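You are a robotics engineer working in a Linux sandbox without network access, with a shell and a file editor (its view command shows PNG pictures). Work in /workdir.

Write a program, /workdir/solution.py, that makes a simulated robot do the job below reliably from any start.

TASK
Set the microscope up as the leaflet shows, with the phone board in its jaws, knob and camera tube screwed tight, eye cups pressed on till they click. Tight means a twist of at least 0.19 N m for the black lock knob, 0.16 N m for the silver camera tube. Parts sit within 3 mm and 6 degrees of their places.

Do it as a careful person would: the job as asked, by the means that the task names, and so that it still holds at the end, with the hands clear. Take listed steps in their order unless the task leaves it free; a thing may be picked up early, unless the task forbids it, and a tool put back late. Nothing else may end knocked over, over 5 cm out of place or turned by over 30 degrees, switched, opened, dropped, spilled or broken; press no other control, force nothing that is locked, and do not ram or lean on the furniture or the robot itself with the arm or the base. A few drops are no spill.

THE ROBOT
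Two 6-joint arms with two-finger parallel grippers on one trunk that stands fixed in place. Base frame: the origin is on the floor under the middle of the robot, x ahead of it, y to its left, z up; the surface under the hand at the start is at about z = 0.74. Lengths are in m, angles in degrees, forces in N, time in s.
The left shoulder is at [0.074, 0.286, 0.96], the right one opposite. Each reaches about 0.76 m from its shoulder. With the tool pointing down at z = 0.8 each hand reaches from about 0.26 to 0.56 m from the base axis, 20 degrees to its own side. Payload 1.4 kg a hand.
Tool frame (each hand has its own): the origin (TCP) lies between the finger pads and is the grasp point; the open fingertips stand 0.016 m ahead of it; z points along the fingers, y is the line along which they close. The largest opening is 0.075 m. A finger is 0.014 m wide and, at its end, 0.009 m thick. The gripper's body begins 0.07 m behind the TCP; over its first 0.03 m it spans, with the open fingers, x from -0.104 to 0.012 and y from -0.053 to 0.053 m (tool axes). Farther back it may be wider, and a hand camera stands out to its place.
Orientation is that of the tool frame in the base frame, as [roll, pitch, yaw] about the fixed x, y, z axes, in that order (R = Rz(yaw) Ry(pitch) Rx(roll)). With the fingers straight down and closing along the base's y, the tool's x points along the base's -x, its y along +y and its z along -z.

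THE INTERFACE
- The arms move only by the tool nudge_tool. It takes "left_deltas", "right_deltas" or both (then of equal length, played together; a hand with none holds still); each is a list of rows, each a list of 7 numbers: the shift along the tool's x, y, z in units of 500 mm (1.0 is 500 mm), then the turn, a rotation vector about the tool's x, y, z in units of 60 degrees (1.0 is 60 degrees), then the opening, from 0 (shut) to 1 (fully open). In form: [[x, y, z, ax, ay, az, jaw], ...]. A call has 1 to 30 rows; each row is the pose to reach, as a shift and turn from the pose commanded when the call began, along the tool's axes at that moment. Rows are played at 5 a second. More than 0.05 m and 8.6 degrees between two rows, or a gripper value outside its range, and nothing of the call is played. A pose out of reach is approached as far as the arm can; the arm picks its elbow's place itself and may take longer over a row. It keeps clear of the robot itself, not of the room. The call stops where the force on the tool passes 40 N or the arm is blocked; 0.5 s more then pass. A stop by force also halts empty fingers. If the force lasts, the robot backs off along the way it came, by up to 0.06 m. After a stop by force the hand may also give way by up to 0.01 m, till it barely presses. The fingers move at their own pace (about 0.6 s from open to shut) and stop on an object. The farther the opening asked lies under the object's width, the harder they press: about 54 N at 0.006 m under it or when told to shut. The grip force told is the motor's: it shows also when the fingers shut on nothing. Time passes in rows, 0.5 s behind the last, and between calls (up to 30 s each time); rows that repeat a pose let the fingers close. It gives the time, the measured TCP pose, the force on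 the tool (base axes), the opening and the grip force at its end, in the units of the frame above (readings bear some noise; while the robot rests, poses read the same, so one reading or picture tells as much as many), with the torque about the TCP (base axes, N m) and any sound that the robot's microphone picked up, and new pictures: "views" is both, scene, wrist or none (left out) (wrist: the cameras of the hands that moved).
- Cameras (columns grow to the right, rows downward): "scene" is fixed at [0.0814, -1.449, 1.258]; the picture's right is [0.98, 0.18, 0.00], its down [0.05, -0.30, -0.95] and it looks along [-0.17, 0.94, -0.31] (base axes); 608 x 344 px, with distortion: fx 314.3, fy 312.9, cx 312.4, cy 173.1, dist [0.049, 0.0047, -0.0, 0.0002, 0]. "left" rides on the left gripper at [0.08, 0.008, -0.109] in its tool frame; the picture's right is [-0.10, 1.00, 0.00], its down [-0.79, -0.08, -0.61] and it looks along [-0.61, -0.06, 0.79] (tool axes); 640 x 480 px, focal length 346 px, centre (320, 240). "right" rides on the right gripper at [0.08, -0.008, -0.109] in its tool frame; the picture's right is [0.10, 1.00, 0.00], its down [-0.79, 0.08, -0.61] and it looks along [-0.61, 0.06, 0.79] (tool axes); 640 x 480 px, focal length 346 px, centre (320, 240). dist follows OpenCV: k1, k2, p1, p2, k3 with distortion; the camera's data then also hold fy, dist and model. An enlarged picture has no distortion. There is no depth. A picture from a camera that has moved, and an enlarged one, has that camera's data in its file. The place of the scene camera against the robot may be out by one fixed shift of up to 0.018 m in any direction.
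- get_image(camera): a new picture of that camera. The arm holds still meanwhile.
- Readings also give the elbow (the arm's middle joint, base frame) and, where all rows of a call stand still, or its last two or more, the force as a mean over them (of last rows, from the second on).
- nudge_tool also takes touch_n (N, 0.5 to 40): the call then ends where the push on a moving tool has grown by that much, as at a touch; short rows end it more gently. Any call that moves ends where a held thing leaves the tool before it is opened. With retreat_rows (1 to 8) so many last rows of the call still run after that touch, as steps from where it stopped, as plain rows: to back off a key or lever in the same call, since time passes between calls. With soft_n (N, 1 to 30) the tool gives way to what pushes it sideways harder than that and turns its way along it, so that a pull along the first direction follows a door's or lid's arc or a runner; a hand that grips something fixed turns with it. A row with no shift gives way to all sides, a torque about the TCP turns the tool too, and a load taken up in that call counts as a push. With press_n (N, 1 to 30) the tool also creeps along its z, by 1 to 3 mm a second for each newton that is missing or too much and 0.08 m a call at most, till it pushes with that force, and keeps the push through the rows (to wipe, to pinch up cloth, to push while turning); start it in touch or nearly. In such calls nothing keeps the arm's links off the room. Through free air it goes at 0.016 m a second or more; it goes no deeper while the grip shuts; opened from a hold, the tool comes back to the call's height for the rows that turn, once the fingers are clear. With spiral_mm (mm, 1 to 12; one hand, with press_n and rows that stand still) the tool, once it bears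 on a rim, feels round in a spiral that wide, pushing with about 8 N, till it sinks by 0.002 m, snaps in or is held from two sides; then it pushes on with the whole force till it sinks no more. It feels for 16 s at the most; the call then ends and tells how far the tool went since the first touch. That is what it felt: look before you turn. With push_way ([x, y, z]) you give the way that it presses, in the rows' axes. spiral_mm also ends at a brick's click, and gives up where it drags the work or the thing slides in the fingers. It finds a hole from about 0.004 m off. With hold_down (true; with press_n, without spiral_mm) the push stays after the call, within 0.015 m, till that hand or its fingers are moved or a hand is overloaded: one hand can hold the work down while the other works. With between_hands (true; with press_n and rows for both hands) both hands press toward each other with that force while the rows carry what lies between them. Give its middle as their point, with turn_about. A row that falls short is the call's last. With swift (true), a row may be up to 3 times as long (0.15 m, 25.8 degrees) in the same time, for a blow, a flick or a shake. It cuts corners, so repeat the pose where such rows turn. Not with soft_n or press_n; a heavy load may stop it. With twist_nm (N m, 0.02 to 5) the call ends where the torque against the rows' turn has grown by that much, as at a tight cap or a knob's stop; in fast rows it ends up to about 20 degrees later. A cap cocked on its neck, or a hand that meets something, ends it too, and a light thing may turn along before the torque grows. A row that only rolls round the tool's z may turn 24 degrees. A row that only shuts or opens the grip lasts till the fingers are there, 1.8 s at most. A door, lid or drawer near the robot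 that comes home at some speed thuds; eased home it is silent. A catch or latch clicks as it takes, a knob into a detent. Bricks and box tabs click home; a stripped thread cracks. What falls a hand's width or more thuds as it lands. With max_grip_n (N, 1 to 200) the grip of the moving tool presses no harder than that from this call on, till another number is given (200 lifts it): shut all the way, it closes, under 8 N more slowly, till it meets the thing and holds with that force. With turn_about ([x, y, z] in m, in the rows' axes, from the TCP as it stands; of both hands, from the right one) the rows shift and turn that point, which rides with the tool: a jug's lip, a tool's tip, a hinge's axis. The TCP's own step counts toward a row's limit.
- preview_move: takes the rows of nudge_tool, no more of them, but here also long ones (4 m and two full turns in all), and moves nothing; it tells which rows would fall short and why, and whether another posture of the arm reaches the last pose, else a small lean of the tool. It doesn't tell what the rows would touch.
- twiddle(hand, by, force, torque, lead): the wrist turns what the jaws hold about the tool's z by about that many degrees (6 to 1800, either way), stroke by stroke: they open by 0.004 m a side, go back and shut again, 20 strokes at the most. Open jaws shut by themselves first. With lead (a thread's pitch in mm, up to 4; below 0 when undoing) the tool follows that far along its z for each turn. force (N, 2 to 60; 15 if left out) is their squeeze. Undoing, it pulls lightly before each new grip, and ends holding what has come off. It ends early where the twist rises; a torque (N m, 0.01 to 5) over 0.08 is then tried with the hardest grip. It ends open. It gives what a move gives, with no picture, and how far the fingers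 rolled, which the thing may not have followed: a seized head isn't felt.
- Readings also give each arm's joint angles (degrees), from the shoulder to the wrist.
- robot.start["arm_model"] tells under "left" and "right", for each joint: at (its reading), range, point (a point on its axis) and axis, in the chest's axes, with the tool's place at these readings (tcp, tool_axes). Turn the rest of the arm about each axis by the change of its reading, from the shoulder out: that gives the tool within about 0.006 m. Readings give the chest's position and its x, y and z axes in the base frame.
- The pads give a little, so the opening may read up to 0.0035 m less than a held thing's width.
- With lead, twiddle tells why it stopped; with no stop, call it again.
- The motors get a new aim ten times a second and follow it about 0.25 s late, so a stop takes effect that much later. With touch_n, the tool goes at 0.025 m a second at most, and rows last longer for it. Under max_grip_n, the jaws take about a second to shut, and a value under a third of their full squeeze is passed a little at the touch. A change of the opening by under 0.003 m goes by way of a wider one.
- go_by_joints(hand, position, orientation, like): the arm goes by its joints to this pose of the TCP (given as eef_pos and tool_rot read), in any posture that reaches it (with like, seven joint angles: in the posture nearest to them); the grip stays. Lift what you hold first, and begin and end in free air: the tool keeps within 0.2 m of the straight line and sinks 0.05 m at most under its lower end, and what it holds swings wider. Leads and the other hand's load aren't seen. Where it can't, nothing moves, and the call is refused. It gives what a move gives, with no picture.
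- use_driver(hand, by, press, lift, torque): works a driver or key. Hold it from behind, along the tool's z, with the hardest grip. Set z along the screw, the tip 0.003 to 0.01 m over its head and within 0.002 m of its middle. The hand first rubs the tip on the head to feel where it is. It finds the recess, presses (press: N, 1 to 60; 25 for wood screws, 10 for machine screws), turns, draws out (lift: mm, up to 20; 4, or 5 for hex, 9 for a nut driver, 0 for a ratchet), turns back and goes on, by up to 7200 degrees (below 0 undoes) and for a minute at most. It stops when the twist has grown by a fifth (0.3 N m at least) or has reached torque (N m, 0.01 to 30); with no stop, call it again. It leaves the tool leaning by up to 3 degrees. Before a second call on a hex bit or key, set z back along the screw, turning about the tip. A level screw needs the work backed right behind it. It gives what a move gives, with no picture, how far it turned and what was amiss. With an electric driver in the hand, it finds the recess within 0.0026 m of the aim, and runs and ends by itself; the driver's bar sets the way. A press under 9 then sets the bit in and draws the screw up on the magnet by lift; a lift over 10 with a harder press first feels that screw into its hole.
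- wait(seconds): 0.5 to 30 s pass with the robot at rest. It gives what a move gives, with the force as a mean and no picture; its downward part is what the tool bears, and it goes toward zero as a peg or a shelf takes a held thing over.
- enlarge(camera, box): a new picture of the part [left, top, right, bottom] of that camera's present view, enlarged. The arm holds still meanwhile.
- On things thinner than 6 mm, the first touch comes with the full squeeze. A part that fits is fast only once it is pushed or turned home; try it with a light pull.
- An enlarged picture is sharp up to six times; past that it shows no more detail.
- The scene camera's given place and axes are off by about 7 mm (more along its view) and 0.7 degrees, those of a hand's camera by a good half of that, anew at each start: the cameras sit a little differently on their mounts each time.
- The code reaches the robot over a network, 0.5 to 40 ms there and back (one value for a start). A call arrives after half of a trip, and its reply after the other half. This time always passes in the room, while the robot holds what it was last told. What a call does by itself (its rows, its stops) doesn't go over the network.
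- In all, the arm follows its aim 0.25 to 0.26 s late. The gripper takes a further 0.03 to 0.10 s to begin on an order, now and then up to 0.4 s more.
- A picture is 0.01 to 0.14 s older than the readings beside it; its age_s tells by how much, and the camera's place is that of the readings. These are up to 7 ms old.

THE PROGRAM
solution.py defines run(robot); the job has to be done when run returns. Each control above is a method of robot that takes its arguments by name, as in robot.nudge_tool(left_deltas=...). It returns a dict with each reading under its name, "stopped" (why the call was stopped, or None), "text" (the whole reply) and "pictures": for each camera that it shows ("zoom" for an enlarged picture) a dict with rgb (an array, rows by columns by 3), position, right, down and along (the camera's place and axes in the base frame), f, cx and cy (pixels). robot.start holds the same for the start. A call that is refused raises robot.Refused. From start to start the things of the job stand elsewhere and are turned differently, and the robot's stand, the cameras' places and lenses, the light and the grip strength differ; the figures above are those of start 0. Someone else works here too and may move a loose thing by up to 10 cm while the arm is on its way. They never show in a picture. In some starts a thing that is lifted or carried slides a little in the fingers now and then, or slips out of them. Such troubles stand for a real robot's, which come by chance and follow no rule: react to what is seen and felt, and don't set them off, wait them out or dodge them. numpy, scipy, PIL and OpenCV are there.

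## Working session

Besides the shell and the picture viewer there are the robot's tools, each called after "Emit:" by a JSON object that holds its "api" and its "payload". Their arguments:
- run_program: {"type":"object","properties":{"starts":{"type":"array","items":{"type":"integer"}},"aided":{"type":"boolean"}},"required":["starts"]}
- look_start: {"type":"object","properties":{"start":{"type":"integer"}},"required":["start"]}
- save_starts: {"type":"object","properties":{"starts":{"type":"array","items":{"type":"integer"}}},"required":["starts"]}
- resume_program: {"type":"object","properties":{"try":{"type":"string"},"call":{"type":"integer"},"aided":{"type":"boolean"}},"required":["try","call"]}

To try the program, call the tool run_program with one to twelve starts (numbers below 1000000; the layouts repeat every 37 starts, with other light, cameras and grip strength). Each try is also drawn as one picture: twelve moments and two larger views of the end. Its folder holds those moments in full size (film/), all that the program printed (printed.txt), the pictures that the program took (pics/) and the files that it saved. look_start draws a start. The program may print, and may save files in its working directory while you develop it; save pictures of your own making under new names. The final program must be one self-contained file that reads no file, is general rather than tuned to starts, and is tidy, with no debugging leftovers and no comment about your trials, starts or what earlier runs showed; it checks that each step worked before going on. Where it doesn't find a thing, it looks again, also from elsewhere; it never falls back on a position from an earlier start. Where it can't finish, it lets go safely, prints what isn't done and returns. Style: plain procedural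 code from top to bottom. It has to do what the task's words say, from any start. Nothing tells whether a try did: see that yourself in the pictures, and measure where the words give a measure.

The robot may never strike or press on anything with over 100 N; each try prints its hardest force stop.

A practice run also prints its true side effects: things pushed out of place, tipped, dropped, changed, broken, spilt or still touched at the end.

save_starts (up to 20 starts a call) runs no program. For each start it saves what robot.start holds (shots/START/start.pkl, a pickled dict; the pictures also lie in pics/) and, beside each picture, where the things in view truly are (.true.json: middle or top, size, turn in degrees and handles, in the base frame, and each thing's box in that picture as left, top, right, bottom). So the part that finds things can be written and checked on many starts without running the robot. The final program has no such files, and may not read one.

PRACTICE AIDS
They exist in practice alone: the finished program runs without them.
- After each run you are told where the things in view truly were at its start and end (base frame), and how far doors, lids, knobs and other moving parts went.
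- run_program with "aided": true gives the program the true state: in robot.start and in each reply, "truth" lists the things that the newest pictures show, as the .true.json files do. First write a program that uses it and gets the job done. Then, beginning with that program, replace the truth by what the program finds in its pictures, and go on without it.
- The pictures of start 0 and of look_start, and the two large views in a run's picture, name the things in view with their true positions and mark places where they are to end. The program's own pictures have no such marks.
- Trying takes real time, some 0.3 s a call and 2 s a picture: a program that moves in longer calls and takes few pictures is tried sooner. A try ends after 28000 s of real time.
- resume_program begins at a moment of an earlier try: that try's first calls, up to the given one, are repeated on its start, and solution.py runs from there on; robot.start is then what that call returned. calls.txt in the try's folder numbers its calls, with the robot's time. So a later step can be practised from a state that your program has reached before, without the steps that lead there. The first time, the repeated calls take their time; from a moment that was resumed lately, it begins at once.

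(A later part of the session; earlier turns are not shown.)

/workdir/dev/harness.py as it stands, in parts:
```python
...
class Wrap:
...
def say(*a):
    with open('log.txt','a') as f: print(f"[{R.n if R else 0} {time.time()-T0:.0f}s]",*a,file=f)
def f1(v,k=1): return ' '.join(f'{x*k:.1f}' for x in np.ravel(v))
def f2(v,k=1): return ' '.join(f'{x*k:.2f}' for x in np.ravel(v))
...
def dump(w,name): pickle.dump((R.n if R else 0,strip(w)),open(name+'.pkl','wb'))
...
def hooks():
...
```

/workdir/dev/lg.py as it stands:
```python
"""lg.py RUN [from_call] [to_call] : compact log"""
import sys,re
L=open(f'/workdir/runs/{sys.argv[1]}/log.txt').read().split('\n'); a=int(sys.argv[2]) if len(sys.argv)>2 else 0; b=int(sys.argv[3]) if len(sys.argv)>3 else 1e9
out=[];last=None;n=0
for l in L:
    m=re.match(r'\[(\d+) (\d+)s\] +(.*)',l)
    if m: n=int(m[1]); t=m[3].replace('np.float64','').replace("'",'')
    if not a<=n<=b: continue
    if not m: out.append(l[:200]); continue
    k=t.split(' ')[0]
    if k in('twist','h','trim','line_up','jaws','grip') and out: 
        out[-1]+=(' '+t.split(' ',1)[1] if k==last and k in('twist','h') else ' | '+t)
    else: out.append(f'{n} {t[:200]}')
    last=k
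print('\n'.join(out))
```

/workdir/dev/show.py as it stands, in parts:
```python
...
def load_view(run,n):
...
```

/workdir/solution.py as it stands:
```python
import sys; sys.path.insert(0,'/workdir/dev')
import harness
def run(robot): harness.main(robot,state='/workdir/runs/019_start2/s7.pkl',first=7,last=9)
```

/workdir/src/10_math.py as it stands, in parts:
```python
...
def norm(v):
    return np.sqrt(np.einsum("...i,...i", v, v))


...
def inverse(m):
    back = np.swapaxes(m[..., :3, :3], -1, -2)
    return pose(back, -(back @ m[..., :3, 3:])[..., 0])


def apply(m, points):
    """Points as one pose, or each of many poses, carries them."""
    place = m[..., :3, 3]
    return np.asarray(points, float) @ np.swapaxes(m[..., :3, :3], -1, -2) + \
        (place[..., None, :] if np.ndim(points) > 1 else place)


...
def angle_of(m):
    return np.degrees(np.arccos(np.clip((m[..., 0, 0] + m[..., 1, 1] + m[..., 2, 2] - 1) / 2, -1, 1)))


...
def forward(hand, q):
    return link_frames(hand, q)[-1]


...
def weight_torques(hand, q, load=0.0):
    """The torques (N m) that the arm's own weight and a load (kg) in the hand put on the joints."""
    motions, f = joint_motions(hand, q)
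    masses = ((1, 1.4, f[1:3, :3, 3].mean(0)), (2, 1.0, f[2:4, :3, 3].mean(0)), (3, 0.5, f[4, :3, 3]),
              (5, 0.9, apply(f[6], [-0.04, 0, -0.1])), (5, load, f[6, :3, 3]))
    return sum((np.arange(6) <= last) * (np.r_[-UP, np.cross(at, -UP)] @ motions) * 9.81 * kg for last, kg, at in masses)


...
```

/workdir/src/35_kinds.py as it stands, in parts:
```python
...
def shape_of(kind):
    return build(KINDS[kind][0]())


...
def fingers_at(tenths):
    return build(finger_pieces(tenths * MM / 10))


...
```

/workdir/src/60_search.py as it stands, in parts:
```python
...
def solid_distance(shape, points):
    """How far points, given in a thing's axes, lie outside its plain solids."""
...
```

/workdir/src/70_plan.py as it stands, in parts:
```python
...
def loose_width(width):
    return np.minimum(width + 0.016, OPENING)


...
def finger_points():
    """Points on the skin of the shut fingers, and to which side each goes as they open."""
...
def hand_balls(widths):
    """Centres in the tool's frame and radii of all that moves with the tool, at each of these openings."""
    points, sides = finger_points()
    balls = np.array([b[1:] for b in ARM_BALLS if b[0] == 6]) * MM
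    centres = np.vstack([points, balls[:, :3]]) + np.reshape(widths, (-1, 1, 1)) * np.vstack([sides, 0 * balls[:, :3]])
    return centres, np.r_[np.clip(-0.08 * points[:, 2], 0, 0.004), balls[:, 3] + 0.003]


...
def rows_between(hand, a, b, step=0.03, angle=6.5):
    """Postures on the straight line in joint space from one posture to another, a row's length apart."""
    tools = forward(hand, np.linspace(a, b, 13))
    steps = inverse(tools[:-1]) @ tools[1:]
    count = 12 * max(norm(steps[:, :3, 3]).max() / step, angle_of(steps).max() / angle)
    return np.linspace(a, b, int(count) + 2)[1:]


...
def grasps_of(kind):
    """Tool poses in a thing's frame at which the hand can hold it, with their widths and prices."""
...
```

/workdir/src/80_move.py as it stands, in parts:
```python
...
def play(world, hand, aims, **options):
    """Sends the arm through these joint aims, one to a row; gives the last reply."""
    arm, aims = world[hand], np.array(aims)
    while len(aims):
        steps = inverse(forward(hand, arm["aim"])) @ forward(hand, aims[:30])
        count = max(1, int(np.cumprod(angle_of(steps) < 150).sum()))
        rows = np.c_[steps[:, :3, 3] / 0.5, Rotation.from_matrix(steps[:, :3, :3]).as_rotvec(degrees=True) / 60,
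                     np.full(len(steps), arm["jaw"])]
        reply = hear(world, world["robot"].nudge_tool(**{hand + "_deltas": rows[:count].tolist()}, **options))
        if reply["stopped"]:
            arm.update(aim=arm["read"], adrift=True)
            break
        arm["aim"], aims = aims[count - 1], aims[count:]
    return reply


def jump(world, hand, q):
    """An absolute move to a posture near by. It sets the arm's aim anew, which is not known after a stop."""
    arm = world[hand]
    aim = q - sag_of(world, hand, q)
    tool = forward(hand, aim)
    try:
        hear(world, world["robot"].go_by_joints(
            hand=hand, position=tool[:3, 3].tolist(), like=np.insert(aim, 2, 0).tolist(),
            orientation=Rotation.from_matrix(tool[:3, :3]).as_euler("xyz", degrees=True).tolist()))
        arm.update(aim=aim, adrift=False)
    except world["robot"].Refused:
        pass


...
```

```bash
cd /workdir && python dev/lg.py 026_start2 350 400 | cut -c1-200; python dev/show.py 026_start2 359 369 377 381
```

```text
351 twist 0.56 0.56
355 follow 45.0 off(world) -1.5 -1.4 -4.0 ang 1.0 F -3.9 -4.0 -2.0
356 look knob 0.62/0.2 [0.1 -0.1 -0.1 | -0.3 0.2 0.2] err -4.1 -3.9 0.4
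356 STATE s8 after knob
356 MOVE body (right, (5.07), [(0, 1, 130), (2, 1, 130), (2, 1, 3), (1, 1, 3)], tilt, 30, 5.6 11.3 135.8 6.2 113.2 36.6)
359 look body 0.62/1.6 [-0.5 -3.3 1.2 | -0.2 -0.1 -0.5] err -6.9 -6.6 0.7
360 follow 37.0 off(world) -4.4 2.4 -2.3 ang 1.2 F -4.8 0.9 1.8 | trim -4.2 2.8 -2.0 | trim -4.3 2.1 -2.1
363 follow 45.0 off(world) -0.4 -1.1 -3.1 ang 0.5 F 0.4 -1.7 -2.2
363 PRINT Trying again: the fingers did not get round the body.
363 FIND AGAIN body
365 look 
367 look 
367 FOUND body 393.8 -320.1 802.0 tilt 0
367 look body 0.58/0.4 [-1.0 0.6 -0.3 | 0.1 0.1 -0.1] err -7.8 -5.4 0.0
367 look body 0.66/1.7 [2.1 -2.6 0.9 | -0.4 -0.2 0.1] err -6.9 -5.4 0.0
367 MOVE body (right, (5.28), [(0, 1, 368), (2, 1, 368), (2, 1, 3), (1, 1, 3)], tilt, 8, -0.6 21.6 118.6 30.7 97.8 35.0)
369 look body 0.64/0.6 [1.3 -0.7 -0.1 | -0.1 -0.0 0.2] err -5.8 -4.8 -0.0
370 follow 37.0 off(world) 9.4 -7.7 8.7 ang 3.0 F -2.1 -1.6 8.9
371 follow 45.0 off(world) -1.4 -0.2 -2.8 ang 0.7 F 0.5 -1.0 -2.9
371 PRINT Trying again: the fingers did not get round the body.
371 FIND AGAIN body
373 look 
375 look 
375 FOUND body 395.9 -319.7 802.0 tilt 0
375 look body 0.58/0.8 [-2.5 1.5 -0.4 | 0.1 0.2 0.1] err -7.8 -5.4 -0.0
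375 look body 0.64/1.8 [2.2 -2.8 0.9 | -0.4 -0.2 0.1] err -6.9 -5.5 -0.0
375 MOVE body (right, (5.67), [(0, 1, 127), (7, 1, 127), (7, 1, 4), (1, 1, 4)], tilt, 53, 15.9 10.8 149.7 -20.0 134.6 40.8)
377 look body 0.59/2.0 [1.0 -0.1 1.0 | 0.6 0.0 -0.1] err -6.4 -5.5 0.3
378 follow 37.0 off(world) -2.1 -0.3 -1.4 ang 0.2 F -3.7 0.8 4.1 | jaws 55.6 54.1
380 follow 30.0 off(world) -10.8 -0.6 -10.8 ang 2.6 F -0.7 -0.1 -9.7 | grip (0.50, slid, 9.8)
381 look body 0.51/1.9 [-0.2 -2.3 1.6 | 2.6 0.2 0.2] err -6.6 -6.9 1.8
381 MOVE body (right, (4.81), [(7, 1, 464), (7, 1, 4), (1, 1, 4)], tilt, 55, -20.7 26.2 124.6 15.6 38.0 -78.3)
384 FAR -0.3 -2.2 -1.9 -2.0 -6.2 -0.3 None
386 FAR -0.3 -2.1 -1.8 -1.6 -6.3 0.4 None
386 PRINT Trying again: the arm found no free way.
386 Traceback (most recent call last):
  File "/workdir/dev/harness.py", line 92, in main
    G['do_step'](w,*step); dump(w,f's{i+1}'); say(f'STATE s{i+1} after',step[0])
    ~~~~~~~~~~~~^^^^^^^^^
  File "/workdir/src/90_run.py", line 36, in do_step
    fit_one(world, parts, free_seats(world, kind, host_kind, poses), depth * MM)
    ~~~~~~~^^^^^^^^^^^^^^^^^^^^^^^^^^^^^^^^^^^^^^^^^^^^^^^^^^^^^^^^^^^^^^^^^^^^^
  File "/workdir/src/85_work.py", line 434, in fit_one
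    carry_out(world, thing, move)
    ~~~~~~~~~^^^^^^^^^^^^^^^^^^^^
  File "/workdir/src/85_work.py", line 388, in carry_out
    set_down(world, thing, move)
    ~~~~~~~~^^^^^^^^^^^^^^^^^^^^
  File "/workdir/src/85_work.py", line 238, in set_down
    travel(world, hand, reading_for(world, hand, shift(z=0.03) @ move["tool"]))
    ~~~~~~^^^^^^^^^^^^^^^^^^^^^^^^^^^^^^^^^^^^^^^^^^^^^^^^^^^^^^^^^^^^^^^^^^^^^
  File "/workdir/src/80_move.py", line 91, in travel
    raise Trouble("the arm found no free way")
lib.Trouble: the arm found no free way
```

View /workdir/tmp/a.png

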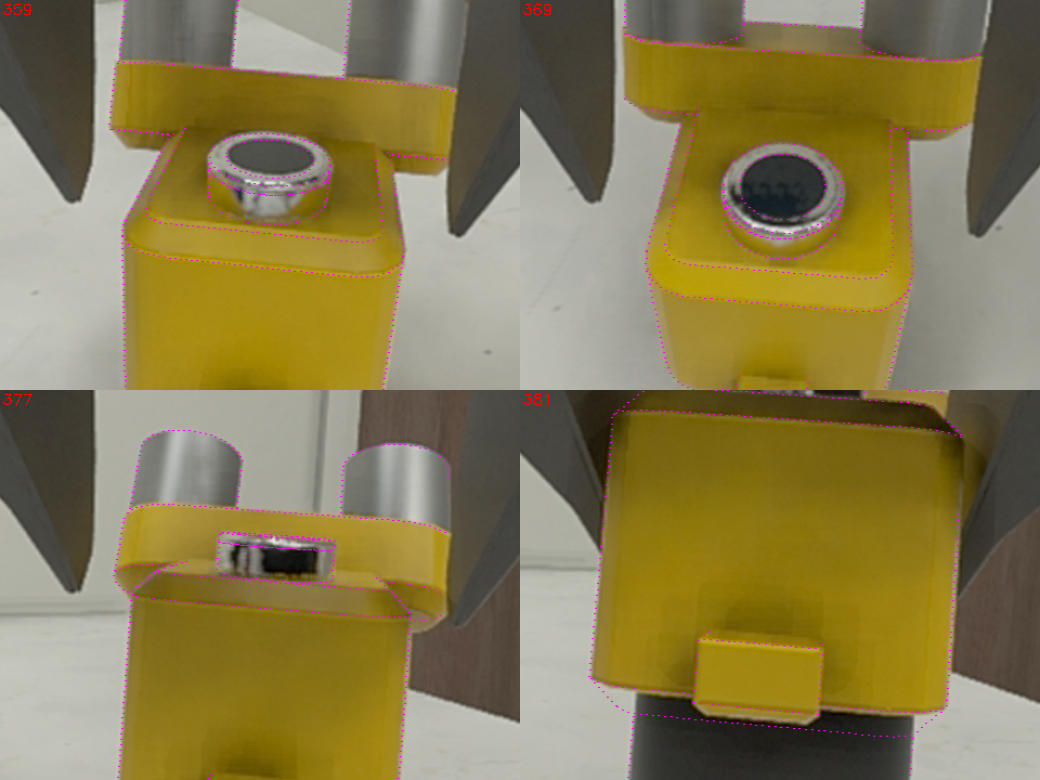

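```bash
cd /workdir && grep -n "def solid_distance" -A16 src/60_search.py; cat > tmp/t7.py <<'E'
import sys; sys.path.insert(0,'/workdir/dev')
from lib import *
g,wd,pr=grasps_of('body')
print(len(g))
sh=shape_of('body')
for k in (130,368,127,3,4):
    T=g[k]
    print(k,'tcp',(T[:3,3]*1e3).round(1),'z',T[:3,2].round(2),'x',T[:3,0].round(2),pr[k])
    c,r=hand_balls(np.array([loose_width(wd[k])]))
    n=len(finger_points()[0])
    for s in sh['solids']:
        d=solid_distance({'solids':[s]},apply(T,c[0]))
        df=d[:n]; db=d[n:]-r[n:]
        if min(df.min(),db.min())<.008: print('   ',s[1],(s[2]*1e3).round(),'finger',(df.min()*1e3).round(1),(c[0][df.argmin()]*1e3).round(),'ball',(db.min()*1e3).round(1),(c[0][n+db.argmin()]*1e3).round())
    dense=fingers_at(720)['skin']
    print('   dense',(solid_distance(sh,apply(T,dense)).min()*1e3).round(1))
E
python tmp/t7.py
```

```text
212:def solid_distance(shape, points):
213-    """How far points, given in a thing's axes, lie outside its plain solids."""
214-    least = np.full(points.shape[:-1], np.inf)
215-    for at, form, half, low, high in shape["solids"]:
216-        p = apply(inverse(at), points)
217-        out = np.abs(p[..., :2]) - half if form == "square" else norm(p[..., :2])[..., None] - half[0]
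218-        out = np.concatenate([out, np.abs(p[..., 2:] - (low + high) / 2) - (high - low) / 2], -1)
219-        least = np.minimum(least, norm(np.maximum(out, 0)) + np.minimum(out.max(-1), 0))
220-    return least
221-
222-
223-def overlap(world, shape, at, thing):
224-    """The share of either of two things' surfaces that lies in the other."""
225-    between = inverse(place_of(world, thing)) @ at
226-    if norm(apply(between, shape["middle"]) - thing["shape"]["middle"]) > shape["radius"] + thing["shape"]["radius"]:
227-        return 0.0
228-    return max((solid_distance(thing["shape"], apply(between, shape["skin"])) < 0.001).mean(),
464
130 tcp [ 0.  8. 72.] z [-0.   -0.5  -0.87] x [ 0.    0.87 -0.5 ] 0.0
    square [46. 16.] finger 0.2 [-28.  43.  -8.] ball 40.8 [-32. -38. -82.]
    round [15. 15.] finger 6.3 [-37.  37. -20.] ball 28.1 [-58.  38. -82.]
    round [15. 15.] finger 6.3 [-37. -37. -20.] ball 28.1 [-58. -38. -82.]
   dense -0.2
368 tcp [ 0. 22. 72.] z [-0.   -0.13 -0.99] x [ 0.    0.99 -0.13] 0.3
    square [46. 16.] finger 1.5 [-37.  37. -20.] ball 30.3 [-32.  38. -82.]
    round [15. 15.] finger 1.7 [-58.  37. -46.] ball 10.4 [-58.  38. -82.]
    round [15. 15.] finger 1.7 [-58. -37. -46.] ball 10.4 [-58. -38. -82.]
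   dense 0.8
127 tcp [ 0.  8. 72.] z [-0.   -0.79 -0.61] x [ 0.    0.61 -0.79] 0.0
    square [46. 16.] finger 4.4 [-19.  37.   2.] ball 56.2 [-32.  38. -82.]
   dense 5.7
3 tcp [ 0.  8. 72.] z [ 0.  0. -1.] x [-0. -1. -0.] 0.0
   dense 7.9
4 tcp [ 0.  8. 72.] z [-0.   -0.13 -0.99] x [-0.   -0.99  0.13] 0.0
   dense 7.9
```

```bash
cd /workdir && cat src/60_search.py
```

```text
# ----------------------------------------------------------------------------------------------
# Finding things: poses on a grid are rated by colours and edges, and the best ones are fitted
# ----------------------------------------------------------------------------------------------

def add_maps(view):
    """At half size: how much each pixel looks like each paint, and how near it is to an edge of each direction."""
    rgb = cv2.pyrDown(view["rgb"]).astype(np.float32)
    least = np.minimum.reduce(cv2.split(rgb))
    low, high = np.percentile(least, (80, 96))
    rgb = rgb * np.float32(PALETTE[PAINT["table"]] / np.median(rgb[(least >= low) & (least <= high)], 0)) + 8
    mean = rgb @ np.full(3, 1 / 3, np.float32)
    tints, paints = rgb / mean[..., None] - 1, []
    for name, colour in zip(COLOURS, np.float32(PALETTE + 8)):
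        tint, light = colour / colour.mean() - 1, np.log(mean / colour.mean())
        depth = np.clip(tints @ tint / (tint @ tint + 1e-6), 0.6, 1.7)
        off_tint = norm(tints - depth[..., None] * tint) / ((0.16 if name == "black" else 0.08) + 0.16 * norm(tint))
        darkest = {"black": -3, "silver": -1.1, "blue": -1, "white": -0.3, "table": -0.25, "foam": -0.3}.get(name, -0.7)
        paints.append(np.exp(-off_tint ** 2 / 2 - (light - np.clip(light, darkest, 0.5)) ** 2 / 0.06))
    right, down = (cv2.Sobel(view["tones"], -1, *order, scale=1 / 8) for order in ((1, 0), (0, 1)))
    xx, yy, xy = (np.einsum("...i,...i", *pair) for pair in ((right, right), (down, down), (right, down)))
    level, slant = (xx - yy) / (xx + yy + 5), 2 * xy / (xx + yy + 5)
    edges = [np.uint8(np.maximum(cv2.addWeighted(level, np.cos(a), slant, np.sin(a), 0), 0) * 255) for a in np.arange(8) * np.pi / 4]
    view["paints"] = np.uint8(np.array(paints) * 255)
    view["edges"] = {size: np.array([cv2.blur(cv2.dilate(e, np.ones((size, size), np.uint8)), (3, 3))[::2, ::2] for e in edges])
                     for size in (5, 11)}


def add_known(world, view, things):
    """At half size: how far off the known things and the hand are, and where they account for the colour seen."""
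    if "paints" not in view:
        add_maps(view)
    pixels = np.stack(np.meshgrid(*(np.arange(3.0, n, 8) for n in view["size"])), -1)
    depth, paint, _, owner = (v.reshape(*pixels.shape[:2], -1).repeat(4, 0).repeat(4, 1)[..., 0]
                              for v in cast(scene_of(world, view, things), rays_of(view, pixels).reshape(-1, 3)))
    view["depth"] = np.pad(np.float32(np.minimum(depth, 9))[1:-1, 1:-1], 1)
    view["known"] = np.isin(owner, [k for k, t in enumerate(things) if t["kind"] in ("leaflet", "carton")]) | (owner >= len(things))
    for p in np.unique(paint[owner >= 0]):
        view["known"] |= (cv2.dilate(np.uint8((paint == p) & (owner >= 0)), None, iterations=3) > 0) & (view["paints"][p] > 100)


def half_pixels(view, x, y, z):
    """Where points in the camera's axes fall in the half-size maps, as one number each."""
    (cx, cy), (width, height) = view["centre"].tolist(), (view["size"] // 2).tolist()
    scale = view["f"] / 2 / np.maximum(z, 0.01)
    return np.int32(np.clip(y * scale + (cy + 1) / 2, 0, height - 1)) * width + np.int32(np.clip(x * scale + (cx + 1) / 2, 0, width - 1))


@functools.cache
def template(kind, round_about, down):
    """Edge points with their directions, and points on faces with their paints, as seen from one side."""
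    shape = shape_of(kind)
    view = {"f": 500.0, "centre": np.array([319.5, 319.5]), "size": np.array([640, 640])}
    at = shift(z=max(0.35, 3 * shape["radius"])) @ turn("y", 180 - 15 * down) @ turn("z", -20 * round_about) @ \
        shift(*-shape["middle"])
    line, rng = outline(view, [(shape, at)], 0, 120), np.random.default_rng(0)
    weights = np.cumsum(sureness(line["change"]) + 0.3 * line["border"])
    picked = np.searchsorted(weights, (np.arange(48) * 0.618034 % 1) * weights[-1])
    ends = shape["points"][shape["edges"][line["edges"][picked]]]
    rays = rays_of(view, np.stack(np.meshgrid(*np.linspace(line["pixels"].min(0), line["pixels"].max(0), 50).T), -1))
    depth, paint = cast([(shape, at)], rays.reshape(-1, 3))[:2]
    grid = paint.reshape(50, 50).astype(np.uint8)
    inner = (cv2.erode(grid, None) == cv2.dilate(grid, None)).ravel()
    weights = np.isfinite(depth) * (inner + 0.01)
    weights /= np.maximum(np.bincount(paint, weights)[paint], 2) ** 0.75
    spots = rng.choice(len(paint), 24, p=weights / weights.sum())
    faces = apply(inverse(at), rays.reshape(-1, 3)[spots] * depth[spots, None])
    return np.float32(faces.T), paint[spots], np.float32(line["points"][picked].T), np.float32(unit(ends[:, 1] - ends[:, 0]).T)


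def rate(view, kind, poses, fine):
    """For many poses of a thing: the shares of its edges and of its colours that are there, and the share in sight."""
    local = np.float32(inverse(view["camera"]) @ poses)
    spin, place, n = local[:, :3, :3], local[:, :3, 3:], 48 if fine else 16
    way = -np.einsum("ni,nij->nj", apply(local, shape_of(kind)["middle"]), spin)
    sides = np.round(np.degrees(np.arctan2(way[:, 1], way[:, 0])) / 20) % 18 * 13 + np.round(np.degrees(np.arccos(unit(way)[:, 2])) / 15)
    sides, which = np.unique(sides.astype(int), return_inverse=True)
    faces, paints, points, tangents = (np.array(v) for v in zip(*(template(kind, *divmod(int(s), 13)) for s in sides)))
    x, y, z = np.moveaxis(spin @ faces[which, :, :n // 2] + place, 1, 0)
    spots = half_pixels(view, x, y, z)
    seen = np.float32(view["depth"].take(spots) > z - 0.015)
    colours = np.einsum("ij,ij->i", view["paints"].take(paints[which, :n // 2] * view["depth"].size + spots), seen)
    shown = seen @ np.ones(n // 2, np.float32)
    colours, edges = colours / 255 / (shown + 0.2), np.zeros(len(poses))
    some = np.flatnonzero(colours > 0.45)
    x, y, z = np.moveaxis(spin[some] @ points[which[some], :, :n] + place[some], 1, 0)
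    dx, dy, dz = np.moveaxis(spin[some] @ tangents[which[some], :, :n], 1, 0)
    spots = half_pixels(view, x, y, z)
    seen = np.float32(view["depth"].take(spots) > z - 0.015)
    normal = np.int32(np.arctan2(dx * z - x * dz, y * dz - dy * z) * (8 / np.pi) + 8.5) % 8
    met = view["edges"][5 if fine else 11].take(normal * view["depth"].size + spots)
    edges[some] = np.einsum("ij,ij->i", met, seen) / 255 / (seen @ np.ones(n, np.float32) + 1)
    return edges, colours, shown / (n // 2)


def view_worth(views, places, radius):
    """How good each picture is for a thing of this radius at each of these places."""
    worth = []
    for view in views:
        local = apply(inverse(view["camera"]), places)
        x, y, z = local.T[:, None] + 0.7 * radius * np.array([[0, 1, -1, 0, 0], [0, 0, 0, 1, -1], [0] * 5])[..., None]
        seen = view["depth"].take(half_pixels(view, x, y, z)) > np.maximum(z - radius - 0.03, 0.01)
        worth.append(seen.mean(0) ** 3 / np.maximum(norm(local), 0.2 + radius) ** 2)
    return np.array(worth)


def rate_all(views, kind, poses, fine, count):
    """The ratings of many poses, each from the pictures that show its place best."""
    shape = shape_of(kind)
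    places, which = np.unique(np.round(apply(poses, shape["middle"]) / 0.02).astype(int) @ [1, 1000, 1000000],
                              return_index=True, return_inverse=True)[1:]
    worth = view_worth(views, apply(poses[places], shape["middle"]), shape["radius"])
    worth *= worth >= np.sort(worth, 0)[-min(count, len(views))]
    total, weight = np.zeros(len(poses)), np.zeros(len(poses))
    for view, good in zip(views, worth):
        chosen = np.flatnonzero(good[which] > 0.3)
        for some in np.array_split(chosen, len(chosen) // 5000 + 1) if len(chosen) else ():
            edges, colours, seen = rate(view, kind, poses[some], fine)
            total[some] += edges * colours * seen ** 2
            weight[some] += seen ** 2
    return total / (weight + 0.1)


def floor_at(world, places):
    """The height of the table, or of the tray or the base on it, under these places."""
    floor = np.full(len(places), TABLE)
    for thing in present(world, "tray", "base"):
        _, _, half, _, high = thing["shape"]["solids"][0]
        floor[(np.abs(apply(inverse(thing["at"]), places)[:, :2]) < half).all(1)] = TABLE + high
    return floor


def likely_places(views, kind, region, step):
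    """The places on a grid near which some picture shows the thing's main colour beside an edge."""
    shape = shape_of(kind)
    places = np.stack(np.meshgrid(*(np.arange(low, high, step) for low, high in region), [TABLE + 0.015]), -1).reshape(-1, 3)
    main = np.bincount(shape["paints"][shape["skin_faces"]]).argmax()
    worth = view_worth(views, places, 0.01)
    worth *= worth >= np.sort(worth, 0)[-min(2, len(views))]
    likely = np.zeros(len(places), bool)
    size = np.ones((min(int(shape["radius"] * 700), 90) + 3,) * 2, np.uint8)
    for view, good in zip(views, worth > 0):
        if good.any():
            near = np.minimum(cv2.dilate(view["paints"][main] * ~view["known"], None), view["edges"][5].max(0))
            spots = half_pixels(view, *apply(inverse(view["camera"]), places[good]).T)
            likely[good] |= cv2.dilate(cv2.blur(near, (3, 3)), size).take(spots) > 130
    return places[likely]


def distinct(kind, poses, scores, count, apart):
    """The best poses that differ from each other by so many metres at some corner."""
    shape = shape_of(kind)
    marks = shape["middle"] + np.vstack([np.zeros(3), np.eye(3) * shape["radius"] * 0.6])
    order = np.argsort(-scores)[:4000]
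    alike = likenesses(kind)
    marks = marks[[0, 3]] if len(alike) > 2 else marks
    spots, kept = apply(poses[order], marks), []
    while len(order) and len(kept) < count:
        kept.append(order[0])
        others = (norm(spots[:, None] - apply(poses[order[0]] @ alike[:2], marks)).max(2) > apart).all(1)
        order, spots = order[others], spots[others]
    return poses[kept], scores[kept]


def candidates(world, views, kind, region, rests, count, spread=3):
    """The poses in a region at which a thing of this kind most seems to lie."""
    shape = shape_of(kind)
    step = 0.004 + 0.07 * shape["radius"]
    places = likely_places(views, kind, region, step)
    places[:, 2] = floor_at(world, places) if shape["radius"] < 0.1 else TABLE
    found, ratings = [np.zeros((0, 4, 4))], [np.zeros(0)]
    for rest in rests if len(places) else ():
        alike = KINDS[kind][1] if abs(rest[2, 2]) > 0.999 else 1
        gap = min(np.degrees(1.6 * step / shape["radius"]), 24)
        spins = turn("z", np.arange(0, 360 / alike, gap if alike <= 2 else 360))
        poses = (shift(*places.T)[:, None] @ (spins @ rest)).reshape(-1, 4, 4)
        poses = distinct(kind, poses, rate_all(views, kind, poses, False, min(spread, 2)), 40, 2 * step)[0]
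        nudges = np.stack(np.meshgrid(*[np.linspace(-0.9, 0.9, 5)] * 2, np.linspace(-0.8, 0.8, 5 if alike <= 2 else 1)), -1).reshape(-1, 3)
        pivots = pose(None, apply(poses, shape["middle"]))[:, None]
        poses = (pivots @ shift(*nudges.T[:2] * step) @ turn("z", nudges[:, 2] * gap) @ inverse(pivots) @ poses[:, None]).reshape(-1, 4, 4)
        found.append(poses)
    for tray in present(world, "tray"):
        found += [tray["at"] @ mm(*at, foot) @ turn("z", np.arange(4) * 90.0) for kinds, at, _, foot in TRAY_HOLES if kind in kinds]
    poses = np.concatenate(found)
    if not len(poses):
        return []
    poses, ratings = distinct(kind, poses, rate_all(views, kind, poses, True, spread), 3 * count, 0.25 * shape["radius"] + 0.003)
    free = [k for k, at in enumerate(poses) if unclaimed(world, kind, at)][:count]
    return [poses[k] for k in free if ratings[k] > max(0.15, 0.6 * ratings[free[0]])]


def judge(world, views, kind, at, others, sizes=(3, 2, 3, 6), count=3):
    """Fits a supposed thing to its best pictures; gives a score of up to 1 and the fitted pose."""
    shape = shape_of(kind)
    worth = view_worth(views, apply(at, shape["middle"])[None], shape["radius"])[:, 0]
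    total, weight, best = 0.0, 0.12, (0.0, at)
    for k in np.argsort(-worth)[:count]:
        view = views[k]
        back = inverse(view["camera"])
        fit = worth[k] > 0.3 and match(view, [(shape, back @ at)] + scene_of(world, view, others), 0,
                                       upright_spread(shape, at, *sizes), 80)
        if fit:
            fitted = view["camera"] @ fit["at"]
            _, colours, seen = rate(view, kind, fitted[None], True)
            score = fit["fit"] * colours[0] * np.exp(-max(fit["surprise"] - 2.5, 0) / 4)
            total, weight = total + score * seen[0] ** 2, weight + seen[0] ** 2
            best = max(best, (score * seen[0], fitted), key=lambda pair: pair[0])
    return total / weight, best[1]


def solid_distance(shape, points):
    """How far points, given in a thing's axes, lie outside its plain solids."""
    least = np.full(points.shape[:-1], np.inf)
    for at, form, half, low, high in shape["solids"]:
        p = apply(inverse(at), points)
        out = np.abs(p[..., :2]) - half if form == "square" else norm(p[..., :2])[..., None] - half[0]
        out = np.concatenate([out, np.abs(p[..., 2:] - (low + high) / 2) - (high - low) / 2], -1)
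        least = np.minimum(least, norm(np.maximum(out, 0)) + np.minimum(out.max(-1), 0))
    return least


def overlap(world, shape, at, thing):
    """The share of either of two things' surfaces that lies in the other."""
    between = inverse(place_of(world, thing)) @ at
    if norm(apply(between, shape["middle"]) - thing["shape"]["middle"]) > shape["radius"] + thing["shape"]["radius"]:
        return 0.0
    return max((solid_distance(thing["shape"], apply(between, shape["skin"])) < 0.001).mean(),
               (solid_distance(shape, apply(inverse(between), thing["shape"]["skin"])) < 0.001).mean())


def unclaimed(world, kind, at):
    """Whether no known thing is where this one would be; the tray and the base may hold a part of it."""
    return all(overlap(world, shape_of(kind), at, thing) < (0.45 if thing["kind"] in ("tray", "base", "stand") else 0.12)
               for thing in present(world))


def settle(world, thing, guess, fitted, across):
    """Enters a found thing; one that was found upright is taken to stand level at the height of its support."""
    shape = thing["shape"]
    if guess[2, 2] > 0.999 and fitted[2, 2] > 0.99:
        middle = np.r_[apply(fitted, shape["middle"])[:2], apply(guess, shape["middle"])[2]]
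        at, sizes = pose(None, middle) @ turn("z", heading(fitted)) @ shift(*-shape["middle"]), (across, 0.4, 0.3, 5)
    elif angle_between(guess[2, :3], fitted[2, :3]) < 6:
        at, sizes = shift(z=apply(guess, shape["middle"])[2] - apply(fitted, shape["middle"])[2]) @ fitted, (across, 0.8, 2.5, 5)
    else:
        at, sizes = fitted, (across, 2.5, 5, 5)
    put_thing(world, thing, at, upright_spread(shape, at, *sizes))
    lowest = apply(at, shape["points"])[:, 2].min()
    thing["sunk"] = max(floor_at(world, at[None, :3, 3])[0] - lowest, 0.0) * (thing["kind"] not in ("tray", "base"))
    if thing["kind"] == "board" and abs(lowest - TABLE - STAND_HEIGHT * MM) < 0.002:
        stand = next(t for t in world["things"] if t["kind"] == "stand")
        put_thing(world, stand, at @ mm(z=-STAND_HEIGHT), spread_of(0.1, 0.1, 0.1, 0.1))


def search(world, views, kinds, region, any_way=False, rough=False):
    """Looks for the missing things of these kinds in the pictures, the surest first; gives those that it found."""
    found = []
    for _ in range(3):
        missing = {t["kind"]: t for t in world["things"] if t["lost"] and t["kind"] in kinds}
        if not missing or not views:
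            break
        known, guesses, before = present(world), [], len(found)
        for view in views:
            add_known(world, view, known)
        for kind in missing:
            rests = rest_poses(kind) if any_way or kind in TOP_HEAVY else [shift(*-shape_of(kind)["middle"][:2])]
            rests = rests + [mm(z=STAND_HEIGHT)] * (kind == "board")
            for guess in candidates(world, views, kind, region, rests, 4 + 4 * (len(rests) > 2), 1 if rough else 3):
                score, fitted = judge(world, views, kind, guess, known, *(((12, 12, 4, 6), 1) if rough else ((3, 2, 3, 6), 3)))
                guesses.append((score * (1 if guess[2, 2] > 0.999 or kind in TOP_HEAVY else 0.85), kind, guess, fitted))
        for score, kind, guess, fitted in sorted(guesses, key=lambda g: -g[0]):
            thing = next((t for t in world["things"] if t["lost"] and t["kind"] == kind), None)
            if thing and score > (0.15 if kind in BYSTANDERS else 0.3) and unclaimed(world, kind, fitted):
                settle(world, thing, guess, guess if rough else fitted, 25 if rough else 4)
                found.append(thing)
        if len(found) == before:
            break
    return found


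def review(world, views, things):
    """Learns from earlier pictures where these things are, and then places those pictures' cameras anew."""
    now = {hand: world[hand]["read"] for hand in HANDS}
    for view in views:
        note_joints(world, view["hand"], view["q"])
        study(world, view, things, others=False)
    for view in views:
        note_joints(world, view["hand"], view["q"])
        view["camera"] = camera_of(world, view["hand"])
    for hand in HANDS:
        note_joints(world, hand, now[hand])
```

```bash
cd /workdir && cat > tmp/t8.py <<'E'
import sys; sys.path.insert(0,'/workdir/dev')
from harness import *
rec=pickle.load(open(f'/workdir/runs/{sys.argv[1]}/rec.pkl','rb'))
a,b=int(sys.argv[2]),int(sys.argv[3])
for n,h,aims,read,load,F,T,wd in rec:
    if a<=n<=b:
        way=np.sign(aims[-1]-aims[max(len(aims)-3,0)])
        print(n,h[0],len(aims),'q',f1(read),'\n    aim-read',f1(aims[-1]-read),'way',way.astype(int),'tau/kg',f2(weight_torques(h,read,1)-weight_torques(h,read)),'F',f1(F),'T',f2(T))
E
python tmp/t8.py 026_start2 377 386; cat dev/lib.py | head -40; python - <<'E'
import json
t=json.load(open('/workdir/shots/2/pics/000_scene.true.json')) if __import__('os').path.exists('/workdir/shots/2/pics/000_scene.true.json') else None
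print(str(t)[:600])
E
```

```text
377 r 2 q 22.6 0.5 149.7 -4.6 137.2 48.2 
    aim-read 0.5 0.8 0.3 -0.7 1.3 0.7 way [0 0 0 0 0 0] tau/kg 0.00 2.66 2.64 0.93 -0.81 -0.01 F -1.2 -0.2 2.1 T 0.00 0.10 0.08
378 r 15 q 15.7 10.7 149.4 -19.0 134.2 40.9 
    aim-read -0.4 0.9 -1.2 -0.7 -0.7 -0.5 way [-1  1 -1 -1 -1 -1] tau/kg 0.00 2.91 2.43 1.06 -0.73 -0.00 F -3.7 0.8 4.1 T -0.10 -0.01 -0.07
379 r 4 q 15.5 10.9 149.2 -19.4 134.1 40.4 
    aim-read -0.3 0.6 -1.0 -0.4 -0.6 0.0 way [0 0 0 0 0 0] tau/kg 0.00 2.93 2.44 1.07 -0.72 0.00 F -5.4 -0.6 2.9 T 0.00 -0.06 -0.02
380 r 10 q 15.5 4.7 147.9 -9.3 133.3 40.3 
    aim-read -0.0 -2.6 -2.8 -1.5 1.9 -0.0 way [-1 -1 -1  1 -1 -1] tau/kg 0.00 2.83 2.62 0.99 -0.73 0.01 F -0.7 -0.1 -9.7 T -0.01 -0.07 -0.10
381 r 2 q 15.5 4.6 148.0 -9.1 133.3 40.3 
    aim-read -0.0 -2.5 -2.8 -1.6 1.9 0.0 way [0 0 0 0 0 0] tau/kg 0.00 2.83 2.62 0.99 -0.74 0.02 F -0.4 0.5 -10.1 T 0.03 -0.05 -0.08
382 r 29 q -20.4 22.1 123.8 23.0 41.9 -78.1 
    aim-read -0.3 -0.7 -1.7 -2.1 -5.5 -0.2 way [ 0  1  1 -1  0  0] tau/kg 0.00 3.14 2.16 0.33 0.91 0.02 F -4.2 2.6 -4.9 T -0.21 0.11 -0.03
384 r 1 q -20.7 22.0 123.3 22.9 42.1 -78.4 
    aim-read -0.3 -2.2 -1.9 -2.0 -6.2 -0.3 way [0 0 0 0 0 0] tau/kg 0.00 3.18 2.21 0.35 0.91 0.02 F -1.0 1.9 -7.9 T -0.19 0.10 -0.08
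386 r 1 q -20.7 21.9 123.2 22.5 42.3 -78.4 
    aim-read -0.3 -2.1 -1.8 -1.6 -6.3 0.4 way [0 0 0 0 0 0] tau/kg 0.00 3.20 2.23 0.38 0.90 0.03 F 0.4 0.7 -8.4 T -0.20 0.08 0.01
import os; os.environ["OMP_NUM_THREADS"]="1"; os.environ["OPENBLAS_NUM_THREADS"]="1"
import glob, pickle, sys, json, time
for _f in sorted(glob.glob('/workdir/src/[0-9]*.py')): exec(compile(open(_f).read(), _f, 'exec'))
np.set_printoptions(precision=4,suppress=True,linewidth=170)
def campose(p):
    R=np.array([p['right'],p['down'],p['along']]).T; u,_,v=np.linalg.svd(R); return pose(u@v,p['position'])
def tool_r(r,h): return pose(Rotation.from_euler('xyz',r[h+'_tool_rot'],degrees=True).as_matrix(),r[h+'_eef_pos'])
def draw(view,scene,idx=None,gam=.65,up=1,col=None):
    im=(255*(view['rgb']/255.)**gam).astype(np.uint8)[:,:,::-1].copy()
    if up!=1: im=cv2.resize(im,None,fx=up,fy=up,interpolation=cv2.INTER_CUBIC)
    for i in (range(len(scene)) if idx is None else idx):
        l=outline(view,scene,i,600)
        if l is None: continue
        for p in l['pixels']:
            x,y=np.round((p+.5)*up-.5).astype(int); im[y,x]=col or (255,0,255)
            if up>1 or True: im[y,min(x+1,im.shape[1]-1)]=col or (255,0,255)
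    return im
def tile(ims,cols,w=None,name='a',flip=True):
    out=[]
    for im in ims:
        lab=None
        if isinstance(im,tuple): lab,im=im
        if flip: im=im[::-1,::-1]
        im=cv2.resize(im,(w,w*3//4),interpolation=cv2.INTER_AREA) if w else im.copy()
        if lab is not None: cv2.putText(im,str(lab),(2,14),0,.5,(0,0,255),1)
        out.append(im)
    while len(out)%cols: out.append(out[0]*0)
    cv2.imwrite(f'/workdir/tmp/{name}.png',np.vstack([np.hstack(out[i:i+cols]) for i in range(0,len(out),cols)]))
def rectify(view,plane,xr,yr,res=4,grid=10):
    xs=np.arange(xr[0],xr[1],1/res); ys=np.arange(yr[1],yr[0],-1/res)
    P=np.stack(list(np.meshgrid(xs,ys))+[np.zeros((len(ys),len(xs)))],-1)*MM
    px=project(view,apply(inverse(view['camera'])@plane,P)).astype(np.float32)
    im=cv2.remap((255*(view['rgb']/255.)**.6).astype(np.uint8)[:,:,::-1].copy(),px,None,cv2.INTER_CUBIC)
    o=im.copy()
    for x in range(int(np.ceil(xr[0]/grid))*grid,xr[1],grid):
        u=int(round((x-xr[0])*res)); cv2.line(o,(u,0),(u,im.shape[0]),(255,255,255),1); cv2.putText(im,str(x),(u+1,10),0,.33,(0,0,255),1)
    for y in range(int(np.ceil(yr[0]/grid))*grid,yr[1],grid):
        v=int(round((yr[1]-y)*res)); cv2.line(o,(0,v),(im.shape[1],v),(255,255,255),1); cv2.putText(im,str(y),(1,v-1),0,.33,(0,0,255),1)
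    return cv2.addWeighted(im,.75,o,.25,0)
def edge_terms(view,line,at,found,scale):
{'time_s': 0.0, 'things': [{'name': 'microscope base', 'centre': [0.329, -0.06, 0.773], 'size': [0.19, 0.207, 0.066], 'yaw': -89.0, 'tilt': 0, 'foot_top_z': [0.74, 0.806], 'box': [382, 177, 432, 200]}, {'name': 'white stage plate', 'centre': [0.253, -0.302, 0.745], 'size': [0.11, 0.056, 0.01], 'yaw': -82.0, 'tilt': 0, 'foot_top_z': [0.74, 0.75], 'box': [386, 207, 407, 223]}, {'name': 'brown board jaw', 'centre': [0.275, 0.428, 0.753], 'size': [0.02, 0.046, 0.027], 'yaw': -88.0, 'tilt': 0, 'foot_top_z': [0.74, 0.767], 'box': [382, 152, 390, 156]}, {'name': 'spot lamp', 'centre': [0.517, 0.141, 
```

```bash
cd /workdir && cat > dev/x2.py <<'E'
import harness
from harness import *
from show import load_view
def sagtest(robot):
    harness.R=R=Wrap(robot,381); hooks()
    v,w=load_view('026_start2',381); w['robot']=R
    h='right'; out=[]
    def go(q):
        play(w,h,rows_between(h,w[h]['aim'],np.array(q,float)))
    go([15.5,-15,140,10,120,40])
    for q in ([10,-15,130,10,120,40],[10,-15,130,40,90,0],[10,-10,120,-20,90,80],[10,-10,120,45,55,-60],[10,-10,125,-25,60,0],[10,5,95,60,125,-40],[10,15,75,10,90,-90],[10,-10,125,60,90,0]):
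        q=np.array(q,float); go(q); rd=[]
        for s in (1,-1):
            r=play(w,h,[q-s*b*np.array([.4,1,1,1,1,1]) for b in (2,4,5,5,3,1.5,1,.5,0)]); rd.append(w[h]['read'].copy())
        out.append((q,rd)); say(f1(q),'sag',f2((rd[0]+rd[1])/2-q),'lag',f2((rd[1]-rd[0])/2))
    body=next(t for t in w['things'] if t['kind']=='body')
    pickle.dump((out,body['at']),open('sag.pkl','wb'))
E
cat > solution.py <<'E'
import sys; sys.path.insert(0,'/workdir/dev')
import x2
def run(robot): x2.sagtest(robot)
E
```

```text
(no output)
```

Emit:
{"api": "resume_program", "payload": {"try": "026_start2", "call": 381, "aided": true}}

```text
start 2: the program crashed; ended at 999 s after 9 calls; force stops 0; side effects: ms head is still touched; ms head does not stay where it was left; picture: runs/027_start2/film.png
truly, at the start (base frame, m): microscope base middle [0.329, -0.06, 0.773], turned -89.0 degrees; white stage plate middle [0.253, -0.302, 0.745], turned -82.0 degrees; brown board jaw middle [0.275, 0.428, 0.753], turned -88.0 degrees; spot lamp middle [0.517, 0.141, 0.749], turned 64.0 degrees; brown board jaw middle [0.5, -0.012, 0.753], turned 176.0 degrees; spot lamp middle [0.613, 0.25, 0.749], turned -90.0 degrees; green phone board middle [0.278, -0.457, 0.754], turned -95.0 degrees; square column middle [0.554, 0.327, 0.817], turned -69.0 degrees; black spacer sleeve middle [0.628, -0.408, 0.764], turned 68.0 degrees; blue focus arm middle [0.437, -0.448, 0.765], turned -91.0 degrees; binocular body middle [0.401, -0.315, 0.802], turned 53.0 degrees; eyepiece middle [0.59, 0.019, 0.766], turned 22.0 degrees; eyepiece middle [0.574, -0.096, 0.766], turned 102.0 degrees; red eyepiece camera middle [0.524, 0.048, 0.768], turned -7.0 degrees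; black lock knob middle [0.539, -0.233, 0.749], turned 39.0 degrees; rubber eye cup middle [0.495, 0.425, 0.747], turned -98.0 degrees
truly, at the end (base frame, m): microscope base middle [0.329, -0.06, 0.773], turned -89.0 degrees; white stage plate middle [0.295, -0.061, 0.765], turned 90.0 degrees; brown board jaw middle [0.295, -0.022, 0.774], turned 91.0 degrees; spot lamp middle [0.517, 0.141, 0.749], turned 64.0 degrees; brown board jaw middle [0.295, -0.1, 0.775], turned -91.0 degrees; spot lamp middle [0.613, 0.25, 0.749], turned -90.0 degrees; green phone board middle [0.295, -0.061, 0.781], turned -90.0 degrees; black spacer sleeve middle [0.4, -0.059, 0.83], turned 91.0 degrees; blue focus arm middle [0.34, -0.059, 0.878], turned -89.0 degrees; binocular body middle [0.512, -0.186, 1.045], turned 37.0 degrees; eyepiece middle [0.59, 0.019, 0.766], turned 22.0 degrees; eyepiece middle [0.574, -0.096, 0.766], turned 102.0 degrees; red eyepiece camera middle [0.525, 0.049, 0.768], turned -7.0 degrees; black lock knob middle [0.399, -0.059, 0.914], turned -105.0 degrees; silver camera tube middle [0.3, 0.336, 0.757], turned -110.0 degrees; return label middle [0.421, 0.585, 0.815], turned -90.0 degrees
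Traceback (most recent call last):
  File "solution.py", line 3, in run
    def run(robot): x2.sagtest(robot)
                    ~~~~~~~~~~^^^^^^^
  File "/workdir/dev/x2.py", line 14, in sagtest
    r=play(w,h,[q-s*b*np.array([.4,1,1,1,1,1]) for b in (2,4,5,5,3,1.5,1,.5,0)]); rd.append(w[h]['read'].copy())
  File "/workdir/src/80_move.py", line 40, in play
    reply = hear(world, world["robot"].nudge_tool(**{hand + "_deltas": rows[:count].tolist()}, **options))
                        ~~~~~~~~~~~~~~~~~~~~~~~~~^^^^^^^^^^^^^^^^^^^^^^^^^^^^^^^^^^^^^^^^^^^^^^^^^^^^^^^^
  File "/workdir/dev/harness.py", line 13, in g
    try: r=f(**kw)
           ~^^^^^^
Refused: row 1 steps farther than a row can; nothing moved
```

```bash
cd /workdir && python - <<'E'
import re
p='src/80_move.py'; s=open(p).read()
s=s.replace('''    arm, aims = world[hand], np.array(aims)
    while len(aims):
''','''    arm = world[hand]
    aims = np.vstack([arm["aim"], *aims])
    steps = inverse(forward(hand, aims[:-1])) @ forward(hand, aims[1:])
    pieces = np.int32(np.maximum(norm(steps[:, :3, 3]) / 0.046, angle_of(steps) / 8.2)) + 1
    aims = np.vstack([np.linspace(a, b, n + 1)[1:] for a, b, n in zip(aims, aims[1:], pieces)])
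    while len(aims):
''')
open(p,'w').write(s)
E
cat runs/027_start2/log.txt
```

```text
[385 360s] 10.0 -15.0 130.0 10.0 120.0 40.0 sag -0.09 1.51 2.27 4.87 -1.31 -0.31 lag 0.51 1.01 1.10 1.02 1.04 0.68
[388 367s] 10.0 -15.0 130.0 40.0 90.0 0.0 sag -0.28 1.32 1.34 1.04 0.28 -0.34 lag 0.42 0.79 1.05 0.46 0.76 0.76
[389 371s] STOPPED stopped in row 16 (right hand): the arm was blocked; the commanded pose is now the measure
[390 371s] REFUSED nudge_tool row 1 steps farther than a row can; nothing moved
```

Emit:
{"api": "resume_program", "payload": {"try": "026_start2", "call": 381, "aided": true}}

```text
start 2: the program ran to its end; ended at 1049 s after 25 calls; force stops 0; side effects: ms head is still touched; picture: runs/028_start2/film.png
truly, at the start (base frame, m): microscope base middle [0.329, -0.06, 0.773], turned -89.0 degrees; white stage plate middle [0.253, -0.302, 0.745], turned -82.0 degrees; brown board jaw middle [0.275, 0.428, 0.753], turned -88.0 degrees; spot lamp middle [0.517, 0.141, 0.749], turned 64.0 degrees; brown board jaw middle [0.5, -0.012, 0.753], turned 176.0 degrees; spot lamp middle [0.613, 0.25, 0.749], turned -90.0 degrees; green phone board middle [0.278, -0.457, 0.754], turned -95.0 degrees; square column middle [0.554, 0.327, 0.817], turned -69.0 degrees; black spacer sleeve middle [0.628, -0.408, 0.764], turned 68.0 degrees; blue focus arm middle [0.437, -0.448, 0.765], turned -91.0 degrees; binocular body middle [0.401, -0.315, 0.802], turned 53.0 degrees; eyepiece middle [0.59, 0.019, 0.766], turned 22.0 degrees; eyepiece middle [0.574, -0.096, 0.766], turned 102.0 degrees; red eyepiece camera middle [0.524, 0.048, 0.768], turned -7.0 degrees; black lock knob middle [0.539, -0.233, 0.749], turned 39.0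 degrees; rubber eye cup middle [0.495, 0.425, 0.747], turned -98.0 degrees
truly, at the end (base frame, m): microscope base middle [0.329, -0.06, 0.773], turned -89.0 degrees; white stage plate middle [0.295, -0.061, 0.765], turned 90.0 degrees; brown board jaw middle [0.295, -0.022, 0.774], turned 91.0 degrees; spot lamp middle [0.517, 0.141, 0.749], turned 64.0 degrees; brown board jaw middle [0.295, -0.1, 0.775], turned -91.0 degrees; spot lamp middle [0.613, 0.25, 0.749], turned -90.0 degrees; green phone board middle [0.295, -0.061, 0.781], turned -90.0 degrees; black spacer sleeve middle [0.4, -0.059, 0.83], turned 91.0 degrees; blue focus arm middle [0.34, -0.059, 0.878], turned -89.0 degrees; binocular body middle [0.27, -0.267, 0.887], turned 98.0 degrees; eyepiece middle [0.59, 0.019, 0.766], turned 22.0 degrees; eyepiece middle [0.574, -0.096, 0.766], turned 102.0 degrees; red eyepiece camera middle [0.525, 0.049, 0.768], turned -7.0 degrees; black lock knob middle [0.399, -0.059, 0.914], turned -105.0 degrees; silver camera tube middle [0.3, 0.336, 0.757], turned -110.0 degrees; board stand middle [0.278, -0.457, 0.746], turned -95.0 degrees
truly, parts that move: red mailer right inner wall turns from 90 (shut) to 0 (open) degrees: 0 at the start, 0 to 0 on the way, 0 at the end; red mailer right outer wall turns from 90 (shut) to 0 (open) degrees: -0 at the start, -0 to -0 on the way, -0 at the end
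```

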